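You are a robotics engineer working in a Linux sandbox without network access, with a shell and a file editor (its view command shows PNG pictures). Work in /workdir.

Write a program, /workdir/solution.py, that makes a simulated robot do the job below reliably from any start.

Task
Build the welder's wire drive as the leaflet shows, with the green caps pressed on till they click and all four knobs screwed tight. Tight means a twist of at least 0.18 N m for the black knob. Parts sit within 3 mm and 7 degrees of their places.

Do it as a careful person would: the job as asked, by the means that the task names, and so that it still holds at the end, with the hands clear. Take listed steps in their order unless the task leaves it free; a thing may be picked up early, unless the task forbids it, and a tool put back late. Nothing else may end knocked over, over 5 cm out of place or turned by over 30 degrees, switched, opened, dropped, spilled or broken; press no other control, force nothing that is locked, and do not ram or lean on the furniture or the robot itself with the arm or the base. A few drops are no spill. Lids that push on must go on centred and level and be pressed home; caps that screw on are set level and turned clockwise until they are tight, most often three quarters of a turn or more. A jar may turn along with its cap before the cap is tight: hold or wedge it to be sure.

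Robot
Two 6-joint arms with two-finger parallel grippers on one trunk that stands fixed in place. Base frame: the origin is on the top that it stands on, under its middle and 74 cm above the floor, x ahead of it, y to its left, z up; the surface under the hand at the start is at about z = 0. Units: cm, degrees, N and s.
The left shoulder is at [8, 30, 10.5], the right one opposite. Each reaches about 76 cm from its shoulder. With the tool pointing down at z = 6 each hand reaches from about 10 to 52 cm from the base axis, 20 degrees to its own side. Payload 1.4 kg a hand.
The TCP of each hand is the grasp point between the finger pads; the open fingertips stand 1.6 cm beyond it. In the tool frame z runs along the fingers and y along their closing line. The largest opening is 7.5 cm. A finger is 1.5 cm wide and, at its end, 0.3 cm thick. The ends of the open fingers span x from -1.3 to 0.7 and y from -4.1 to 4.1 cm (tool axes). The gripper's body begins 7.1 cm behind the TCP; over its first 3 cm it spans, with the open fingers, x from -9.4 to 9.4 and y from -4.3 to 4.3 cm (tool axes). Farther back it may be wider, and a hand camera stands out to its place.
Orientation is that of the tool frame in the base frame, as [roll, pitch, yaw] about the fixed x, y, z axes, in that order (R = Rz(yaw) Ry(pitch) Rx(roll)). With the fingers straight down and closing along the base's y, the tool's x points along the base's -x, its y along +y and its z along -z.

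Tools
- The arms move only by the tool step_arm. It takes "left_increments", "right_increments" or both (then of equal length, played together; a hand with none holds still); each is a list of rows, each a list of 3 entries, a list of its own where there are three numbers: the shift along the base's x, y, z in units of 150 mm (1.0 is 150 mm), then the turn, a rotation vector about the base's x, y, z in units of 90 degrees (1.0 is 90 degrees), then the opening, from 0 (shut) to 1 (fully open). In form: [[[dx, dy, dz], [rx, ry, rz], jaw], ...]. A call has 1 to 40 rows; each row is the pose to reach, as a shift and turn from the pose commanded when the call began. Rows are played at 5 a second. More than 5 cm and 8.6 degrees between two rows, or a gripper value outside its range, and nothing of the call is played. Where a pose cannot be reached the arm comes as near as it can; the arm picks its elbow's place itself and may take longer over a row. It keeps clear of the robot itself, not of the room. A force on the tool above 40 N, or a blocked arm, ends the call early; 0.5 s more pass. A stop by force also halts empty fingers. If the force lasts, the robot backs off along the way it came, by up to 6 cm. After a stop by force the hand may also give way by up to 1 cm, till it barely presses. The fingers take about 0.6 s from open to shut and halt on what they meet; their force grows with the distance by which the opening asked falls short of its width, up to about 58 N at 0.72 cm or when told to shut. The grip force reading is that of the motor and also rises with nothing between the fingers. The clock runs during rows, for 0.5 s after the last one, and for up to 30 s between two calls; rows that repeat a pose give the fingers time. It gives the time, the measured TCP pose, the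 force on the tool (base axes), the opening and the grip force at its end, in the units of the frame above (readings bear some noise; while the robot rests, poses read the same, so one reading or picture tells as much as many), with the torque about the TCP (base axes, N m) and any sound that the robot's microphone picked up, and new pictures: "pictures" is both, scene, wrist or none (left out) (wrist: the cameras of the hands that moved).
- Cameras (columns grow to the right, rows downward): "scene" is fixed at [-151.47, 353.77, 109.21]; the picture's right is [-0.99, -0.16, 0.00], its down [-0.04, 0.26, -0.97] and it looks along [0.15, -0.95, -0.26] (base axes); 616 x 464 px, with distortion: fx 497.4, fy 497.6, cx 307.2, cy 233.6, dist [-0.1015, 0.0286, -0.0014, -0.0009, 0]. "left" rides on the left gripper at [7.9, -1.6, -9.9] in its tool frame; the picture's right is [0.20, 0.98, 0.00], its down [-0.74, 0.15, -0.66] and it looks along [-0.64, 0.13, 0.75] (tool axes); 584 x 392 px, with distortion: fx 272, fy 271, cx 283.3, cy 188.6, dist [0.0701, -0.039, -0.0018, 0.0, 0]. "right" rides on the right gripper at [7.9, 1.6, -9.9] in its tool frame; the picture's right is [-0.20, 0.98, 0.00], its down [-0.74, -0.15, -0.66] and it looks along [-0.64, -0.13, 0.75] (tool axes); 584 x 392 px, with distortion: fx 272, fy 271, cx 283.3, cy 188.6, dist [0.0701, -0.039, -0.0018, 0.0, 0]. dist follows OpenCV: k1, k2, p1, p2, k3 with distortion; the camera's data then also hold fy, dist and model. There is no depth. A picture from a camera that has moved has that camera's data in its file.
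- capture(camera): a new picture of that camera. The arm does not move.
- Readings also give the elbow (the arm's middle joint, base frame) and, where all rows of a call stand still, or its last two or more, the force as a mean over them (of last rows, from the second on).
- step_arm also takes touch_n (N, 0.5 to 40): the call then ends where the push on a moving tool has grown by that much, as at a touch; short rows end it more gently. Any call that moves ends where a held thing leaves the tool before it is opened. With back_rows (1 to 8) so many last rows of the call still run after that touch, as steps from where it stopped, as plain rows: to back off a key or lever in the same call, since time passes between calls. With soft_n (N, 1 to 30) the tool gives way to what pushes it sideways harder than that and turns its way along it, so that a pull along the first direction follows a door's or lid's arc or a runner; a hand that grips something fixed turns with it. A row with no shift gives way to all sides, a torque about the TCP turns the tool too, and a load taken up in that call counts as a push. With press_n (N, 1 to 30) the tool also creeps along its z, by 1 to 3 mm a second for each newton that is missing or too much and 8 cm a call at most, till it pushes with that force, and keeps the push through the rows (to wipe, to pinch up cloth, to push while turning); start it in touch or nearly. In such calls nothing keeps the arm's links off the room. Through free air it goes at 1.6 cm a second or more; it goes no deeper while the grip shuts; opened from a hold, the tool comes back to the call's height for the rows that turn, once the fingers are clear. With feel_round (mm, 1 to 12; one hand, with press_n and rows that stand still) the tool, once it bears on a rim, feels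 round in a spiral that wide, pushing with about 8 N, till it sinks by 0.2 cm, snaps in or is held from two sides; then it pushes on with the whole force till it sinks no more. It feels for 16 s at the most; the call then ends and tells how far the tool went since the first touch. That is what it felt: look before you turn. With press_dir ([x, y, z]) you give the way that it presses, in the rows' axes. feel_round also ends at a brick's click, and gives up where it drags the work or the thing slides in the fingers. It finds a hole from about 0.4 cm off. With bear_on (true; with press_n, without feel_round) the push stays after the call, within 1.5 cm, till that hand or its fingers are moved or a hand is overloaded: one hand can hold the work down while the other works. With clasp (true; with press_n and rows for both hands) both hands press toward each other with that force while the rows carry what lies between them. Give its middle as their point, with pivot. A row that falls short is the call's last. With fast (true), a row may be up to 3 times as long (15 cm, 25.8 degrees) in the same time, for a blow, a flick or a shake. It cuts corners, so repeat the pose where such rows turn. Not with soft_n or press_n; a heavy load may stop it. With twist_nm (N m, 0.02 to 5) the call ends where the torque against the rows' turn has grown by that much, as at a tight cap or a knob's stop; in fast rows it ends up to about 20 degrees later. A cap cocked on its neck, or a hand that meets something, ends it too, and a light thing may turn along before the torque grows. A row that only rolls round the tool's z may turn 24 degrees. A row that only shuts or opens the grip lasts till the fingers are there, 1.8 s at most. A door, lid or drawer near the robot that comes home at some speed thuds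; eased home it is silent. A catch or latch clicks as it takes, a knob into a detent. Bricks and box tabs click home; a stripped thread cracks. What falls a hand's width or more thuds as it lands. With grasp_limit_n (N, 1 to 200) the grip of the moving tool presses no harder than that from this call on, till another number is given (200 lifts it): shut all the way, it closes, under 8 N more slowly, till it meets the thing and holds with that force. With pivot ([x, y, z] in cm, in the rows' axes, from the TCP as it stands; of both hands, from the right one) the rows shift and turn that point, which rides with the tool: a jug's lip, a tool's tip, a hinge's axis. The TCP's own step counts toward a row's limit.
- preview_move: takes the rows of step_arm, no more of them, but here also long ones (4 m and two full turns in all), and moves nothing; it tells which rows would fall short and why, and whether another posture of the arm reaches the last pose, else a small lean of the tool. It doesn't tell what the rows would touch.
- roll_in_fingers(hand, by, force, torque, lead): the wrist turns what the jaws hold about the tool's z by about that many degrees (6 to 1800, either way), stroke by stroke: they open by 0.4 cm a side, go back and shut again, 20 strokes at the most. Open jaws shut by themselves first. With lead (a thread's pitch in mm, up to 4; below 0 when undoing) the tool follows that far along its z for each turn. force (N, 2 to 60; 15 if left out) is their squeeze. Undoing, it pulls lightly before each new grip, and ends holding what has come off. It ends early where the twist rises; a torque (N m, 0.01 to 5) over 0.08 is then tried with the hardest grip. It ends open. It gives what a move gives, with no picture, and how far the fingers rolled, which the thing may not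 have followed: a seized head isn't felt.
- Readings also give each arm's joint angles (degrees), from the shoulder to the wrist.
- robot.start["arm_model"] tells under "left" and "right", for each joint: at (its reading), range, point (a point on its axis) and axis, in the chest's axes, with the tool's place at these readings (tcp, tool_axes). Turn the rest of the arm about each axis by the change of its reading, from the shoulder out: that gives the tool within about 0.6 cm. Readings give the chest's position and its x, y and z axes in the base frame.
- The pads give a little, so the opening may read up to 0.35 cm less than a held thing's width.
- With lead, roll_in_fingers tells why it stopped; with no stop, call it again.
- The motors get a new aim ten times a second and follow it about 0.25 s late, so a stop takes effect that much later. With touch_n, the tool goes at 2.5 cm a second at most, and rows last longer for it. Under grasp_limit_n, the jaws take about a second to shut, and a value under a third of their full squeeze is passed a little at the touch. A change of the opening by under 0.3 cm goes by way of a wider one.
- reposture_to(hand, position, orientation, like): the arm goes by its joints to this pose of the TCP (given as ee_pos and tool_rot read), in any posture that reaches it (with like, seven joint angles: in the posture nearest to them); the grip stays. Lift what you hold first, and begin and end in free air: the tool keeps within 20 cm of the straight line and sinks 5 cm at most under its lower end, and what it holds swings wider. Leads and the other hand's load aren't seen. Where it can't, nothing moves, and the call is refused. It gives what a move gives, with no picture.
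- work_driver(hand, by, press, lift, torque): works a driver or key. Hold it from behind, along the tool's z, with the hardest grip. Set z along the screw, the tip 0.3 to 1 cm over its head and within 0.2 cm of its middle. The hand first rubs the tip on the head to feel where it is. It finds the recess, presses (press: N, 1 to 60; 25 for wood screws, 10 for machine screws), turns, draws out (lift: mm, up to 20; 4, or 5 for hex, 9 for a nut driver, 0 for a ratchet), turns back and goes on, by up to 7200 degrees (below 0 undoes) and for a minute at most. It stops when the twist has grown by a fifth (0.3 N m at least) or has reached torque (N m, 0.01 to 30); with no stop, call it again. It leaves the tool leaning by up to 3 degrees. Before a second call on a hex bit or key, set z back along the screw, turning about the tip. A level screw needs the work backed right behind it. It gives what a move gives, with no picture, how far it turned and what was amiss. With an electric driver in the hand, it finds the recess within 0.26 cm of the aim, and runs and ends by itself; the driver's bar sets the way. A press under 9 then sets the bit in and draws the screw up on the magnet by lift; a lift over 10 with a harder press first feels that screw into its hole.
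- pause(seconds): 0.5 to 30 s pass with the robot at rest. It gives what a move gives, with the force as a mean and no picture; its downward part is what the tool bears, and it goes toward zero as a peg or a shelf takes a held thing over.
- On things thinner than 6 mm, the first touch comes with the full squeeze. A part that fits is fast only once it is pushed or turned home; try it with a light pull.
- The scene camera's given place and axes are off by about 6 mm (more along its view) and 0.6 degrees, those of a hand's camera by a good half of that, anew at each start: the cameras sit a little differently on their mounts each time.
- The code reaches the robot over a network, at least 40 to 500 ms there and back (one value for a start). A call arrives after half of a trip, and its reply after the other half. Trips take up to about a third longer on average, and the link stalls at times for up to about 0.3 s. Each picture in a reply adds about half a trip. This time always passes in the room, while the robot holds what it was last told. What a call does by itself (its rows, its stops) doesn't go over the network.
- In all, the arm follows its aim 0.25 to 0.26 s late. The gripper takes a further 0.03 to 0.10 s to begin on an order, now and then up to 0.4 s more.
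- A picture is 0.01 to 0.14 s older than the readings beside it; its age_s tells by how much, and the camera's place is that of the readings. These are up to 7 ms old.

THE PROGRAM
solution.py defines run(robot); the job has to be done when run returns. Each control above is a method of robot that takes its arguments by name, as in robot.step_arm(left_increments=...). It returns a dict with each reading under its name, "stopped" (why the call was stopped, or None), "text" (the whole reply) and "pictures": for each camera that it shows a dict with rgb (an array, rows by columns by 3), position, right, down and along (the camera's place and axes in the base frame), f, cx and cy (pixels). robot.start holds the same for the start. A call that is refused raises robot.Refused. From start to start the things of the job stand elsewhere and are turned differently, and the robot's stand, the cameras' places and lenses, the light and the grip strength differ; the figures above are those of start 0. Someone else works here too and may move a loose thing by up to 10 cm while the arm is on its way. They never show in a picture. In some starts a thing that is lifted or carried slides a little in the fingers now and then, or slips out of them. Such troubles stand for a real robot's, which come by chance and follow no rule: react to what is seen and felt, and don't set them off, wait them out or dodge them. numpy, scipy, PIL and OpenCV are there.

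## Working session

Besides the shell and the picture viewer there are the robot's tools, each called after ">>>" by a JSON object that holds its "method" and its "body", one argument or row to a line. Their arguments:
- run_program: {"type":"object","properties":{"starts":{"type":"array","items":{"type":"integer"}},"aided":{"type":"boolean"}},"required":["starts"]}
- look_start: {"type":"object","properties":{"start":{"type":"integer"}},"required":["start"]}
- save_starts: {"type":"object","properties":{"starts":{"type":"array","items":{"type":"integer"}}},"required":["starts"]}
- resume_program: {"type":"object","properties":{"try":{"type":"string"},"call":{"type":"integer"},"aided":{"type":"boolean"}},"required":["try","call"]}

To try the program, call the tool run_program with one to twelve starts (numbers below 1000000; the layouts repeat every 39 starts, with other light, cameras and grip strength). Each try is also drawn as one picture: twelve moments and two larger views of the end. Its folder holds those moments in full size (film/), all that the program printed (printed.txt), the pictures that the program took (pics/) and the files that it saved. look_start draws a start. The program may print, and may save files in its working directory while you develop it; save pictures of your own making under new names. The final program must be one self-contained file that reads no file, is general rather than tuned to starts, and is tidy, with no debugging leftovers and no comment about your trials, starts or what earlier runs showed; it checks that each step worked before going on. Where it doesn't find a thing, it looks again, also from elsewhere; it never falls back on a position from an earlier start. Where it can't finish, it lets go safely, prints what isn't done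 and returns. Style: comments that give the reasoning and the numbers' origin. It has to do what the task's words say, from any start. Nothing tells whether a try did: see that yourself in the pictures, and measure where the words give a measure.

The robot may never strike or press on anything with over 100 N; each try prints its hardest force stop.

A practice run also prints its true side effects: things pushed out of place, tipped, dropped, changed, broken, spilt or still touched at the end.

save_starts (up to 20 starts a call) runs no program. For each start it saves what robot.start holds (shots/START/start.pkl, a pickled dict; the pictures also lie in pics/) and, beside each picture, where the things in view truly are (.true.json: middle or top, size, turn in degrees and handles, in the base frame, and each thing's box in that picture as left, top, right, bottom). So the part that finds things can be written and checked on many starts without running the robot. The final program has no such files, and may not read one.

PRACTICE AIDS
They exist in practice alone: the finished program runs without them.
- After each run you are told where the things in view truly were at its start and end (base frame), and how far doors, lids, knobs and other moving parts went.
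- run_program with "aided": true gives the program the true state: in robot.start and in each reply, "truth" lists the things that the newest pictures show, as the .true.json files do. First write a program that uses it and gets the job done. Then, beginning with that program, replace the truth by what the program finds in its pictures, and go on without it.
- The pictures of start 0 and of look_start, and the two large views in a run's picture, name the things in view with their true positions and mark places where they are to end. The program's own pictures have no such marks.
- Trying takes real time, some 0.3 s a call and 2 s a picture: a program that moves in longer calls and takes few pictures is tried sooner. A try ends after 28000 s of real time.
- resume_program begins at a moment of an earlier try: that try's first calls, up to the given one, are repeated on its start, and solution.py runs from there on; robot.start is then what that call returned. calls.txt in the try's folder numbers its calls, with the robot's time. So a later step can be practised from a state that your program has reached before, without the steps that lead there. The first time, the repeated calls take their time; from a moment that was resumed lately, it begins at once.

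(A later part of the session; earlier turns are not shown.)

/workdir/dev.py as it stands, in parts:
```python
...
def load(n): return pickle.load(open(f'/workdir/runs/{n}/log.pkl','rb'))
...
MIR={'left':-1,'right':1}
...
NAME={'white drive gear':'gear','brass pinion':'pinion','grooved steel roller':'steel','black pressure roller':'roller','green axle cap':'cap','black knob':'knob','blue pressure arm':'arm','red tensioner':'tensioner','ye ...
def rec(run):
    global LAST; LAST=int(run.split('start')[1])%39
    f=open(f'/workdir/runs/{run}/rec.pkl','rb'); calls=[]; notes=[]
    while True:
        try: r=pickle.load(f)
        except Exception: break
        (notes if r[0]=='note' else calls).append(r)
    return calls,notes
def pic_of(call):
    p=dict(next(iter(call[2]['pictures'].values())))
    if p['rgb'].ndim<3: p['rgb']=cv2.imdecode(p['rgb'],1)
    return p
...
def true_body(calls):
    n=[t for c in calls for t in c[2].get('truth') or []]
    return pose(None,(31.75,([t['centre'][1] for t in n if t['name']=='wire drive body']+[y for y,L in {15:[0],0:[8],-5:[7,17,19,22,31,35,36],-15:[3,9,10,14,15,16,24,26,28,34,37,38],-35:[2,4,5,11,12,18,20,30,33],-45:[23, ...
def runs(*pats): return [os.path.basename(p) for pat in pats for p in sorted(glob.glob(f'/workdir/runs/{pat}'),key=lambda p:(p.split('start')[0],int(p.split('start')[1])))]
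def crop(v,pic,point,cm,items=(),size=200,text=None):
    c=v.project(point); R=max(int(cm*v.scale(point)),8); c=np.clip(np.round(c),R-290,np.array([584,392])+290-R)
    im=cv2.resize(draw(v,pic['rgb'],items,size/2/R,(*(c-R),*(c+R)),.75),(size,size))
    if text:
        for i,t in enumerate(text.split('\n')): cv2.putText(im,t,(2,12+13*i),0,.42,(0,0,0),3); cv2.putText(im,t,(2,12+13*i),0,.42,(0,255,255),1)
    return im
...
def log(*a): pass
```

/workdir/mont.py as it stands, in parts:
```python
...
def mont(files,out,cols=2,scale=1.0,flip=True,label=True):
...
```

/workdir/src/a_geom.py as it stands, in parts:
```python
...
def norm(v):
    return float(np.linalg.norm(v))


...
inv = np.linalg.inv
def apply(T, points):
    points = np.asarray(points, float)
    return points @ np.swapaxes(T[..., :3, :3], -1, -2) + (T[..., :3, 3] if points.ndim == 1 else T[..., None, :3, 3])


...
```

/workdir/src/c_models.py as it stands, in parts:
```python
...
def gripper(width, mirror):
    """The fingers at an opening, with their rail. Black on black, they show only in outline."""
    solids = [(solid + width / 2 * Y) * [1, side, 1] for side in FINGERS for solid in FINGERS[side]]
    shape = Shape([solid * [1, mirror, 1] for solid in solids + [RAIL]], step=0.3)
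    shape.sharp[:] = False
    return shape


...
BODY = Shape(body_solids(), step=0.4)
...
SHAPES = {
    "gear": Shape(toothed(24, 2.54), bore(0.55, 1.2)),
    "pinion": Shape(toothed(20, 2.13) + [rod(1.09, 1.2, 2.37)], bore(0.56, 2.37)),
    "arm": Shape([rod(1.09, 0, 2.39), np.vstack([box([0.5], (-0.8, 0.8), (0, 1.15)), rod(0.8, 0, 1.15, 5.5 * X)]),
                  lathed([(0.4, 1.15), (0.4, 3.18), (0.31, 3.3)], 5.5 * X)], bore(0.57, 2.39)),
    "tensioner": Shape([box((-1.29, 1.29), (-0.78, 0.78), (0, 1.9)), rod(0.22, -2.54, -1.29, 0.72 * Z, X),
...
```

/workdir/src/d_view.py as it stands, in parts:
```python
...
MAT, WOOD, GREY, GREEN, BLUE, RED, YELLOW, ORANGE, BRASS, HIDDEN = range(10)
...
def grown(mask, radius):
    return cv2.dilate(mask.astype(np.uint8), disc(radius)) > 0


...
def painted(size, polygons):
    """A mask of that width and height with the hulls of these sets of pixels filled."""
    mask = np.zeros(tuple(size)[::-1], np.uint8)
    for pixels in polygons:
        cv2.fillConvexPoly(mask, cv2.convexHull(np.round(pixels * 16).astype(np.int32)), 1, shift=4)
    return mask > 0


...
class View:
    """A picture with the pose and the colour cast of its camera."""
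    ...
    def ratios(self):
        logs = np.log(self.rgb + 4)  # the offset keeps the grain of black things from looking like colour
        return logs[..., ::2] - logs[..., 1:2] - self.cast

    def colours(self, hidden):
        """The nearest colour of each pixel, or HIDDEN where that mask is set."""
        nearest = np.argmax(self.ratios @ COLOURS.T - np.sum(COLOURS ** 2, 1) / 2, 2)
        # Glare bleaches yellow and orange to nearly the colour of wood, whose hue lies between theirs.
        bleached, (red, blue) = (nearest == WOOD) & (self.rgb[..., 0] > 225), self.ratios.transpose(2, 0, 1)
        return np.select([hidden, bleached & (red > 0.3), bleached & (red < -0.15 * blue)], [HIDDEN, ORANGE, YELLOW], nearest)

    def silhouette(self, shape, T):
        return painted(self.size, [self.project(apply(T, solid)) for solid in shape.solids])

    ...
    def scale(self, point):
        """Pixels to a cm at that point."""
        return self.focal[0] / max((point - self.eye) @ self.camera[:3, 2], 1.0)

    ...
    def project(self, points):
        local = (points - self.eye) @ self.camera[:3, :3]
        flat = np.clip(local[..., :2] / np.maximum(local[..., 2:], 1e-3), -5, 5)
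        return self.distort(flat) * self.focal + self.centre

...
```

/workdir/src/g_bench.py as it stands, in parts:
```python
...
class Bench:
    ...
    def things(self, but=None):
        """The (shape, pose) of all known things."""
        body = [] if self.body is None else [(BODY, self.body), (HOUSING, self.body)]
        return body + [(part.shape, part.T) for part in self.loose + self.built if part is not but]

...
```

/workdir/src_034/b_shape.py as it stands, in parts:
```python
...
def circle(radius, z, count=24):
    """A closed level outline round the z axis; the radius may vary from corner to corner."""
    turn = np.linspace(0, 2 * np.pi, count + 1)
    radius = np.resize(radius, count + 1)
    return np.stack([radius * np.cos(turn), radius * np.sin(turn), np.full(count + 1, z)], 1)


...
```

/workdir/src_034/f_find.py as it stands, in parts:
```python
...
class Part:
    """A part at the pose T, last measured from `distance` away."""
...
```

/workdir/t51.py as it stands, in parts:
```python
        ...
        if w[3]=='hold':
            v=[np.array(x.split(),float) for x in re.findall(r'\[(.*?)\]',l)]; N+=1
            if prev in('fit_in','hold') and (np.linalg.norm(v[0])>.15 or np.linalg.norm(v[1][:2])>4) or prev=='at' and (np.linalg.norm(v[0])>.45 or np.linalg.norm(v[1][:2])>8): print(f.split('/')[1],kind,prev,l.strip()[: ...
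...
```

```bash
cd /workdir; for r in $(ls -d runs/039*); do echo $r; grep -E "DROP|STRAY|TROUBLE|END|MOVED" $r/log.txt | grep -v "TROUBLE dropped" | cut -d' ' -f1,4- | cut -c1-100 | head -60; done
```

```text
runs/039_start1
52 DROP pinion
96 DROP gear
204 TROUBLE the gear does not go in
290 STRAY gear 0.69 tilt 1 TRUE [-0.02  0.07  0.02] tilt 179 yaw 54.0
301 DROP gear
318 STRAY gear 0.81 tilt 0 TRUE [-0.02  0.04 -0.01] tilt 0 yaw 6.0
356 DROP arm
385 DROP arm
405 STRAY arm 0.74 tilt 8 TRUE [ 0.03  0.02 -0.04] tilt 8 yaw 130.0
468 STRAY arm 0.69 tilt 114 TRUE [-0.11 -0.03  0.1 ] tilt 113 yaw -84.0
472 TROUBLE the arm is not where it was
487 STRAY arm 0.67 tilt 122 TRUE [-0.16 -0.46  0.28] tilt 113 yaw -84.0
556 DROP tensioner
574 STRAY tensioner 0.65 tilt 88 TRUE [ 0.01  0.08 -0.02] tilt 90 yaw 77.0
598 TROUBLE the tensioner is not where it was
655 TROUBLE the tensioner is not in the fingers as it should be
685 DROP tensioner
723 STRAY tensioner 0.68 tilt 168 TRUE [ 0.   -0.06  0.1 ] tilt 12 yaw -150.0
814 DROP yellow
910 DROP yellow
928 STRAY yellow 0.90 tilt 90 TRUE [-0.   -0.04  0.01] tilt 90 yaw 102.0
1002 DROP orange
1021 STRAY orange 0.94 tilt 90 TRUE [ 0.03  0.05 -0.02] tilt 90 yaw -70.0
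1089 DROP steel
1108 STRAY steel 0.87 tilt 24 TRUE [ 0.    0.01 -0.03] tilt 24 yaw -87.0
1118 TROUBLE the fingers missed the steel
1134 DROP steel
1153 STRAY steel 0.82 tilt 33 TRUE [ 0.02 -0.04  0.01] tilt 34 yaw 142.0
1167 TROUBLE the fingers missed the steel
1179 TROUBLE the steel cannot be put in as it is held
1247 DROP roller
1265 STRAY roller 0.68 tilt 91 
1267 TROUBLE there is no way to take the roller
1269 TROUBLE there is no way to take the roller
1271 TROUBLE there is no way to take the roller
1422 STRAY roller 0.74 tilt 81 
1424 TROUBLE there is no way to take the roller
1426 TROUBLE there is no way to take the roller
1428 TROUBLE there is no way to take the roller
1465 STRAY roller 0.70 tilt 57 
1468 TROUBLE there is no way to take the roller
1470 TROUBLE there is no way to take the roller
1472 TROUBLE there is no way to take the roller
1510 STRAY roller 0.79 tilt 65 
1512 TROUBLE there is no way to take the roller
1514 TROUBLE there is no way to take the roller
1516 TROUBLE there is no way to take the roller
1578 STRAY roller 0.74 tilt 47 
1580 TROUBLE there is no way to take the roller
1582 TROUBLE there is no way to take the roller
1585 TROUBLE there is no way to take the roller
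1745 STRAY roller 0.77 tilt 73 
1747 TROUBLE there is no way to take the roller
1747 END 13
runs/039_start2
56 DROP pinion
71 STRAY pinion 0.78 tilt 90 TRUE [ 0.   -0.01 -0.07] tilt 90 yaw -102.0
115 TROUBLE the pinion is not in the fingers as it should be
151 DROP gear
250 TROUBLE the gear does not go in
271 DROP gear
286 STRAY gear 0.82 tilt 2 TRUE [-0.01  0.01 -0.06] tilt 179 yaw -170.0
360 STRAY gear 0.84 tilt 6 TRUE [-0.   -0.03 -0.08] tilt 6 yaw -42.0
395 DROP arm
420 DROP arm
435 STRAY arm 0.93 tilt 89 TRUE [-0.04  0.01 -0.02] tilt 88 yaw 129.0
442 TROUBLE the fingers missed the arm
514 STRAY arm 0.74 tilt 46 TRUE [-0.15 -0.15  0.18] tilt 37 yaw -86.0
567 DROP tensioner
621 DROP tensioner
672 STRAY tensioner 0.89 tilt 104 TRUE [ 0.08 -0.01 -0.03] tilt 106 yaw 100.0
742 DROP yellow
757 STRAY yellow 0.96 tilt 89 TRUE [-0.03 -0.05 -0.02] tilt 90 yaw -66.0
806 DROP yellow
944 DROP orange
1037 DROP steel
1068 DROP steel
1083 STRAY steel 0.96 tilt 52 TRUE [0.03 0.02 0.02] tilt 128 yaw 87.0
1171 TROUBLE the steel does not go in
1265 TROUBLE the steel does not go in
1284 TROUBLE the right arm was stopped on its way: stopped in row 8 (right hand): the held thing lef
1311 TROUBLE there is no way to take the steel
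1323 STRAY steel 0.88 tilt 16 TRUE [-0.   -0.01 -0.05] tilt 16 yaw 74.0
1331 TROUBLE the fingers missed the steel
1369 DROP roller
1384 STRAY roller 1.06 tilt 66 TRUE [ 0.04  0.07 -0.04] tilt 65 yaw 30.0
1455 DROP roller
1470 STRAY roller 1.02 tilt 45 TRUE [-0.03 -0.01 -0.02] tilt 43 yaw 23.0
1480 TROUBLE the fingers missed the roller
1535 DROP cap
1550 STRAY cap 0.94 tilt 1 TRUE [ 0.04  0.04 -0.01] tilt 0 yaw 78.0
1589 DROP cap
1604 STRAY cap 0.86 tilt 54 TRUE [ 0.03  0.02 -0.05] tilt 56 yaw 72.0
1666 DROP knob
1681 STRAY knob 0.98 tilt 151 
1708 DROP knob
1772 DROP knob
1837 TROUBLE the knob is not in the fingers as it should be
1901 STRAY knob 0.68 tilt 97 TRUE [-0.1   0.21  3.29] tilt 0 yaw -180.0
1912 TROUBLE the fingers missed the knob
1925 TROUBLE the fingers missed the knob
1927 TROUBLE there is no way to take the knob
2029 STRAY knob 0.71 tilt 44 
2031 TROUBLE there is no way to take the knob
2033 TROUBLE there is no way to take the knob
2035 TROUBLE there is no way to take the knob
2098 END 20
runs/039_start3
54 DROP pinion
73 STRAY pinion 0.72 tilt 123 TRUE [-0.04 -0.01  0.01] tilt 124 yaw 77.0
148 DROP gear
166 STRAY gear 0.66 tilt 8 TRUE [-0.01 -0.04 -0.05] tilt 172 yaw -98.0
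201 DROP gear
263 STRAY gear 0.73 tilt 64 TRUE [ 0.01 -0.01 -0.02] tilt 65 yaw -111.0
322 DROP arm
341 STRAY arm 0.80 tilt 7 TRUE [-0.02 -0.01 -0.04] tilt 7 yaw -127.0
390 DROP arm
409 STRAY arm 0.91 tilt 90 TRUE [-0.03 -0.02 -0.03] tilt 89 yaw 103.0
464 DROP tensioner
591 TROUBLE the tensioner does not go in
610 DROP tensioner
771 TROUBLE no tensioner can be found
927 TROUBLE no tensioner can be found
1086 TROUBLE no tensioner can be found
1219 STRAY tensioner 0.68 tilt 87 TRUE [-0.12 -0.73  0.09] tilt 89 yaw 90.0
1239 END 5
```

```bash
cd /workdir && cat > t73.py <<'EOF'
"""collect stray cases"""
from dev import *
C=[]
for run in runs('039*'):
    calls,notes=rec(run); B=true_body(calls)
    for _,tag,d in notes:
        if tag!='stray': continue
        ns=[n for n in range(d['n'],0,-1) if calls[n][0]=='capture'][:d['count']][::-1]; V=[]; tr={}
        for n,(cam,cast,tool) in zip(ns,d['views']):
            h=calls[n][1]['camera']; w=[c[2] for c in calls[n-5:n] if c[0]!='capture'][-1][h+'_width']
            V.append((calls[n][2]['pictures'][h],cam,cast,tool,h,w))
            for t in calls[n][2].get('truth') or []:
                if NAME.get(t['name'])==d['kind'] and t['centre'][2]>6:
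                    m=apply(d['body']@inv(B),t['centre'])
                    if all(norm(apply(T,SHAPES[k].middle)-m)>.9 for k,T in d['built'] if k==d['kind']): tr=dict(m=m,tilt=t['tilt'],yaw=t['yaw'])
        C.append(dict(run=run,n=d['n'],kind=d['kind'],body=d['body'],built=d['built'],V=V,true=tr))
    del calls,notes
pickle.dump(C,open('strays.pkl','wb')); print(len(C),sum(bool(c['true']) for c in C))
for c in C:
    L=[l.split() for l in open(f"runs/{c['run']}/log.txt") if l.startswith(f"{c['n']} ") and ' stray ' in l]; R=[]
    for l in L:
        t=' '.join(l); m=np.array(re.findall(r'\[(.*?)\]',t)[0].split(),float); g=lambda k:float(l[l.index(k)+1])
        R.append((g('rate')+g('sup'),g('rate'),g('sup'),g('clear'),norm(apply(c['body'],m)-c['true']['m']) if c['true'] else -1))
    print(c['run'][-1],c['n'],c['kind'],np.array(max(R)),end=' | ')
EOF
python t73.py
```

```text
105 80
1 114 gear [0.62 0.06 0.56 0.04 0.09] | 1 264 gear [0.22 0.06 0.16 1.03 8.93] | 1 290 gear [0.69 0.14 0.55 0.02 0.08] | 1 318 gear [0.81 0.19 0.62 0.02 0.05] | 1 374 arm [0.42 0.1  0.32 0.47 1.17] | 1 405 arm [0.75 0.24 0.51 0.   0.05] | 1 446 arm [ 0.64  0.2   0.44 -0.31  0.25] | 1 468 arm [ 0.69  0.28  0.41 -0.11  0.15] | 1 487 arm [ 0.67  0.2   0.47 -0.35  0.56] | 1 574 tensioner [ 0.65  0.24  0.41 -0.13  0.08] | 1 701 tensioner [0.63 0.18 0.45 0.09 0.08] | 1 723 tensioner [0.68 0.21 0.47 0.04 0.12] | 1 928 yellow [0.9  0.26 0.64 0.1  0.04] | 1 1021 orange [0.93 0.39 0.54 0.09 0.06] | 1 1108 steel [0.87 0.27 0.6  0.16 0.03] | 1 1153 steel [ 0.82  0.25  0.57 -0.11  0.05] | 1 1265 roller [ 0.68  0.34  0.34 -0.97 -1.  ] | 1 1286 roller [ 0.51  0.26  0.25 -0.64 -1.  ] | 1 1326 roller [ 0.65  0.27  0.38 -0.55 -1.  ] | 1 1348 roller [ 0.55  0.28  0.27 -0.54 -1.  ] | 1 1372 roller [ 0.59  0.31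  0.28 -0.54 -1.  ] | 1 1396 roller [ 0.47  0.21  0.26 -0.83 -1.  ] | 1 1422 roller [ 0.74  0.28  0.46 -1.1  -1.  ] | 1 1443 roller [ 0.63  0.25  0.38 -0.68 -1.  ] | 1 1465 roller [ 0.7   0.27  0.43 -0.81 -1.  ] | 1 1488 roller [ 0.65  0.31  0.34 -1.07 -1.  ] | 1 1510 roller [ 0.79  0.25  0.54 -1.34 -1.  ] | 1 1531 roller [ 0.64  0.31  0.33 -0.71 -1.  ] | 1 1554 roller [ 0.55  0.23  0.32 -0.76 -1.  ] | 1 1578 roller [ 0.74  0.22  0.52 -0.9  -1.  ] | 1 1602 roller [ 0.46  0.23  0.23 -0.57 -1.  ] | 1 1627 roller [ 0.65  0.27  0.38 -0.96 -1.  ] | 1 1652 roller [ 0.55  0.24  0.31 -0.73 -1.  ] | 1 1674 roller [ 0.52  0.25  0.27 -0.46 -1.  ] | 1 1700 roller [ 0.54  0.26  0.28 -0.67 -1.  ] | 1 1722 roller [ 0.62  0.26  0.36 -0.86 -1.  ] | 1 1745 roller [ 0.77  0.25  0.52 -1.09 -1.  ] | 2 71 pinion [ 0.78  0.21  0.57 -0.2   0.07] | 2 166 gear [ 0.22  0.1   0.12 -0.35 14.26] | 2 286 gear [0.82 0.18 0.64 0.04 0.06] | 2 324 gear [0.34 0.11 0.23 0.35 1.17] | 2 342 gear [ 0.24  0.12  0.12 -0.35 14.33] | 2 360 gear [ 0.84  0.19  0.65 -0.09  0.09] | 2 410 arm [ 0.59  0.27  0.32 -0.59  1.75] | 2 435 arm [0.92 0.31 0.61 0.01 0.05] | 2 496 arm [ 0.56  0.3   0.26 -0.49  1.08] | 2 514 arm [ 0.74  0.28  0.46 -0.09  0.28] | 2 636 tensioner [ 0.55  0.25  0.3  -0.35  0.13] | 2 654 tensioner [ 0.48  0.2   0.28 -0.67  0.88] | 2 672 tensioner [ 0.89  0.32  0.57 -0.    0.09] | 2 757 yellow [0.96 0.32 0.64 0.01 0.06] | 2 821 yellow [ 0.38  0.04  0.34 -0.6  -1.  ] | 2 1083 steel [ 0.96  0.36  0.6  -0.04  9.12] | 2 1323 steel [ 0.89  0.27  0.62 -0.29  0.05] | 2 1384 roller [ 1.06  0.48  0.58 -0.13  0.09] | 2 1470 roller [ 1.01  0.41  0.6  -0.1   0.04] | 2 1550 cap [0.94 0.25 0.69 0.14 0.06] | 2 1604 cap [0.85 0.28 0.57 0.05 0.06] | 2 1681 knob [0.98 0.43 0.55 0.1  0.11] | 2 1723 knob [ 0.64  0.32  0.32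 -0.65 -1.  ] | 2 1787 knob [ 0.59  0.31  0.28 -0.86 -1.  ] | 2 1901 knob [ 0.68  0.29  0.39 -0.8  -1.  ] | 2 1939 knob [ 0.42  0.3   0.12 -0.6  11.9 ] | 2 1957 knob [ 0.58  0.33  0.25 -0.76 10.2 ] | 2 1975 knob [ 0.6   0.3   0.3   0.36 14.73] | 2 1993 knob [ 0.64  0.27  0.37 -1.49 18.27] | 2 2011 knob [ 0.63  0.28  0.35 -0.89 20.57] | 2 2029 knob [ 0.71  0.36  0.35 -0.67  8.69] | 2 2047 knob [ 0.63  0.36  0.27 -0.56  7.72] | 2 2065 knob [ 0.52  0.31  0.21 -0.45 11.9 ] | 3 73 pinion [ 0.72  0.21  0.51 -0.12  0.04] | 3 166 gear [0.66 0.1  0.56 0.07 0.06] | 3 218 gear [ 0.23  0.05  0.18 -0.72  5.33] | 3 240 gear [ 0.58  0.08  0.5  -0.09  0.09] | 3 263 gear [ 0.73  0.22  0.51 -0.13  0.02] | 3 341 arm [0.8  0.26 0.54 0.03 0.05] | 3 409 arm [ 0.91  0.35  0.56 -0.01  0.05] | 3 484 tensioner [ 0.51  0.24  0.27 -0.35  0.63] | 3 629 tensioner [ 0.56  0.25  0.31 -0.78  1.07] | 3 651 tensioner [ 0.55  0.25  0.3  -0.35  6.39] | 3 676 tensioner [ 0.52  0.27  0.25 -0.35  0.46] | 3 699 tensioner [ 0.46  0.23  0.23 -0.47  0.59] | 3 722 tensioner [ 0.53  0.3   0.23 -0.74  0.76] | 3 745 tensioner [ 0.48  0.25  0.23 -1.05  0.26] | 3 769 tensioner [ 0.39  0.21  0.18 -0.06  6.55] | 3 787 tensioner [ 0.49  0.27  0.22 -0.54  6.18] | 3 808 tensioner [ 0.55  0.28  0.27 -0.48  0.49] | 3 834 tensioner [ 0.48  0.19  0.29 -0.35  0.53] | 3 860 tensioner [ 0.52  0.24  0.28 -0.12  6.16] | 3 882 tensioner [ 0.48  0.24  0.24 -0.35  0.71] | 3 903 tensioner [ 0.56  0.3   0.26 -0.35  0.65] | 3 925 tensioner [ 0.46  0.25  0.21 -0.35  0.51] | 3 944 tensioner [ 0.43  0.19  0.24 -0.15  1.4 ] | 3 968 tensioner [ 0.54  0.25  0.29 -0.86  2.  ] | 3 991 tensioner [ 0.56  0.25  0.31 -0.08  6.29] | 3 1015 tensioner [ 0.64  0.23  0.41 -0.12  0.72] | 3 1040 tensioner [0.58 0.2  0.38 0.03 0.17] | 3 1061 tensioner [0.55 0.24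 0.31 0.07 6.45] | 3 1083 tensioner [ 0.52  0.28  0.24 -0.35  0.7 ] | 3 1101 tensioner [ 0.54  0.27  0.27 -0.35  0.47] | 3 1126 tensioner [ 0.43  0.22  0.21 -0.35  0.54] | 3 1149 tensioner [ 0.48  0.26  0.22 -0.75  6.4 ] | 3 1170 tensioner [ 0.55  0.22  0.33 -0.35  0.7 ] | 3 1194 tensioner [ 0.57  0.29  0.28 -0.35  0.72] | 3 1219 tensioner [ 0.68  0.23  0.45 -0.12  0.75] | 
```

```bash
cd /workdir && cat > t74.py <<'EOF'
import dev
from dev import *
C=pickle.load(open('strays.pkl','rb'))
def setup(c):
    b=Bench([]); b.body=c['body']; b.built=[Part(k,T) for k,T in c['built']]; P=[]
    for pic,cam,cast,tool,h,w in c['V']:
        v=View({**pic,'rgb':cv2.imdecode(pic['rgb'],1)},cam,cast); P.append((v,[(gripper(round(w,1),MIR[h]),tool,.08)]+[(s,T,-.05) for s,T in b.things()]))
    return b,P
if __name__=='__main__':
  ims=[]
  for c in C:
    if c['kind']=='gear' or c['n'] in(1939,1901) or c['n']==676:
        b,P=setup(c); o=[]
        for v,bl in P:
            hidden=grown(v.silhouette(*bl[0][:2]),5); seen=v.colours(hidden); pl=v.silhouette(BODY,b.body)&(seen==GREY); br=v.rgb.mean(2)
            if not c['true']: continue
            px=v.project(c['true']['m']); m=painted(v.size,[px+circle(1.6*v.scale(c['true']['m']),0)[:,:2]])&~hidden
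            if m.sum()<50: continue
            t=cv2.GaussianBlur(v.ratios@[1,-1],(0,0),1.5); t0=np.median(t[pl])
            o.append([np.median(br[m])/np.percentile(br[pl],60),np.median(t[m])-t0,np.percentile(t[pl&~grown(m,25)],75)-t0,(seen[m]==GREY).mean()])
        if c['kind']=='gear': print(c['n'],*np.array(o))
        elif c['true']: ims+=[crop(v,dict(rgb=v.rgb.astype('uint8')),c['true']['m'],5,size=260) for v,_ in P]
  mont(ims,'pics/m.png',4,1,False)
EOF
python t74.py
```

```text
114 [1.35 0.11 0.02 1.  ] [1.3  0.12 0.   1.  ] [1.17 0.1  0.01 1.  ] [1.05 0.08 0.04 1.  ]
264 [1.37 0.13 0.01 1.  ] [1.28 0.11 0.02 1.  ] [1.33 0.12 0.02 1.  ] [1.28 0.11 0.02 1.  ]
290 [1.52 0.12 0.01 1.  ] [0.65 0.14 0.01 1.  ] [1.37 0.13 0.02 0.99] [1.31 0.11 0.03 1.  ]
318 [1.09 0.11 0.01 1.  ] [1.19 0.11 0.01 1.  ] [1.24 0.12 0.01 1.  ] [1.12 0.1  0.02 0.99]
166 [1.27 0.11 0.01 1.  ] [1.24 0.12 0.01 1.  ] [1.57 0.12 0.   1.  ] [1.38 0.11 0.01 1.  ]
286 [1.45 0.11 0.01 1.  ] [1.4  0.11 0.01 1.  ] [1.33 0.13 0.01 1.  ] [0.94 0.1  0.01 1.  ]
324 [1.44 0.09 0.01 1.  ] [1.57 0.1  0.01 1.  ] [1.52 0.1  0.02 0.99] [1.41 0.11 0.02 1.  ]
342 [1.53 0.09 0.01 1.  ] [1.55 0.1  0.01 1.  ] [1.53 0.12 0.02 1.  ] [1.49 0.09 0.   1.  ]
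360 [1.6  0.1  0.01 1.  ] [1.49 0.1  0.01 1.  ] [1.34 0.11 0.02 1.  ] [1.35 0.08 0.02 0.98]
166 [1.29 0.13 0.01 1.  ] [1.23 0.09 0.01 1.  ] [1.4  0.12 0.   1.  ] [1.43 0.12 0.   1.  ]
218 [0.98 0.08 0.02 1.  ] [1.15 0.1  0.01 1.  ] [0.5  0.02 0.02 0.96] [0.49 0.07 0.01 1.  ]
240 [0.78 0.03 0.01 1.  ] [1.16 0.1  0.02 1.  ] [1.13 0.15 0.01 1.  ] [0.44 0.02 0.02 1.  ]
263 [1.02 0.07 0.01 1.  ] [0.57 0.01 0.02 1.  ] [1.21 0.14 0.01 1.  ] [1.18 0.15 0.01 1.  ]
```

View /workdir/pics/m.png

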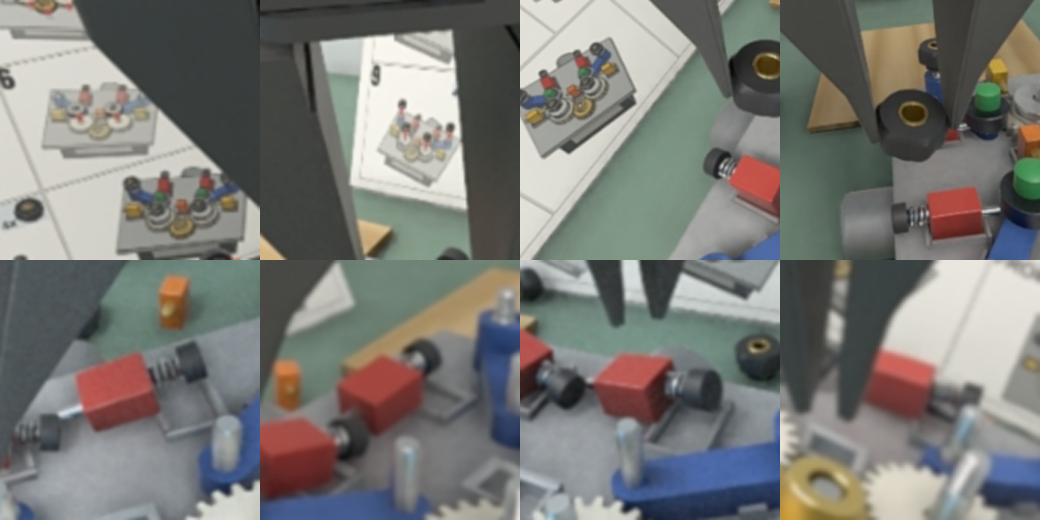

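```bash
cd /workdir && awk '$1>=1825 && $1<=1930 || $1>2064' runs/039_start2/log.txt | grep -vE "stray|body sup|search|STATE" | cut -d' ' -f1,4- | cut -c1-170 | head -32; python see.py 039_start2 1837 1903 1914 1927 2067 2069
```

```text
1827   RESULT knob sup 0.63 off 0.03 turn 0.4 
1829 approach knob [ 40.21 -47.05   1.9 ] 0 right cost 12.8 lean 2 score 0.8 [0.14 3.2 ] True 
1834   at grasp [-0.02 -0.    0.07]
1837   hold w 2.62 sup [0.16 0.16 0.16] [-0.29  0.03 -0.18] [-0.79  0.05  0.23]
1837 TROUBLE the knob is not in the fingers as it should be
1840   hold w 2.62 sup [0.14 0.32] [0.54 0.   0.45] [-3.12  3.38  2.49]
1842   set down [ 10.68 -65.92   1.47] [0.11 0.15 0.01] [0.4, -1.2, 2.7]
1848 approach knob [ 12.2  -66.36   1.25] 1 right cost 11.7 lean 17 score 8.3 [  0.32 170.2 ] True TRUE [-0.1   0.08  0.05] tilt 90 yaw 74.0
1850 approach knob [ 11.98 -66.34   1.19] 1 right cost 10.3 lean 30 score 9.2 [0.21 6.21] True TRUE [0.11 0.05 0.11] tilt 90 yaw 74.0
1855   at grasp [ 0.04 -0.1   0.04]
1858   hold w 2.55 sup [0.58 0.48 0.48] [ 0.24 -0.01 -0.08] [-3.45 -0.59 -1.59]
1860   hold w 2.52 sup [0.42 0.61] [ 0.63  0.08 -0.22] [ 0.62  2.46 -0.13]
1862   set down [ 14.73 -55.45   0.27] [-0.06  0.15  0.02] [-1.5, 0.1, 4.6]
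1868 approach knob [ 15.12 -55.55   0.91] 0 right cost 3.2 lean 8 score 19.1 [ 0.29 17.04] False TRUE [ 0.03 -0.09 -0.01] tilt 0 yaw -119.0
1870 approach knob [ 15.12 -55.69   0.9 ] 0 right cost 2.9 lean 8 score 20.0 [0.13 1.74] False TRUE [0.03 0.04 0.  ] tilt 0 yaw -119.0
1874   at grasp [ 0.03 -0.02  0.1 ]
1877   hold w 2.52 sup [0.77 0.33 0.77] [-0.04 -0.01 -0.06] [-0.11 -0.36 -0.09]
1877 fit_in cost 0.6 lean 7 [ -0.  -6. 112.  67.  90. -18.]
1879   hold w 2.52 sup [0.72 0.72] [ 0.01  0.   -0.01] [ 0.04 -0.03  0.31]
1879   part [-0.1   0.12  1.64] tilt 0.3 TRUE [ 0.1  -0.02 -0.02] tilt 0 yaw -32.0
1882   above [0.02 0.03 0.93]
1883   down -0.40 [-0.05 -0.1   0.18] [2.1, -0.5, 6.9]
1884   hold w 2.52 sup [0.65 0.66] [-0.    0.   -0.01] [ 0.08 -0.1   0.82]
1884   part [-0.27 -0.04  0.22] tilt 0.2 
1889   RESULT knob sup 0.62 off 0.12 turn 1.1 
1901 STRAY knob 0.68 tilt 97 TRUE [-0.1   0.21  3.29] tilt 0 yaw -180.0
1903 approach knob [ 36.59 -27.82   6.84] 1 right cost 16.4 lean 9 score 0.7 [0.36 9.87] True TRUE [-0.19  0.4   3.36] tilt 0 yaw -180.0
1907   at grasp [-0.02  0.03 -0.05]
1909   pull 0.08 [0.3, -1.1, -3.2]
1912 TROUBLE the fingers missed the knob
1914 approach knob [ 36.74 -27.68   6.65] 1 right cost 21.1 lean 11 score 0.7 [0.32 7.12] True TRUE [-0.34  0.27  3.55] tilt 0 yaw -180.0
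1919   at grasp [-0.09  0.06 -0.4 ]
```

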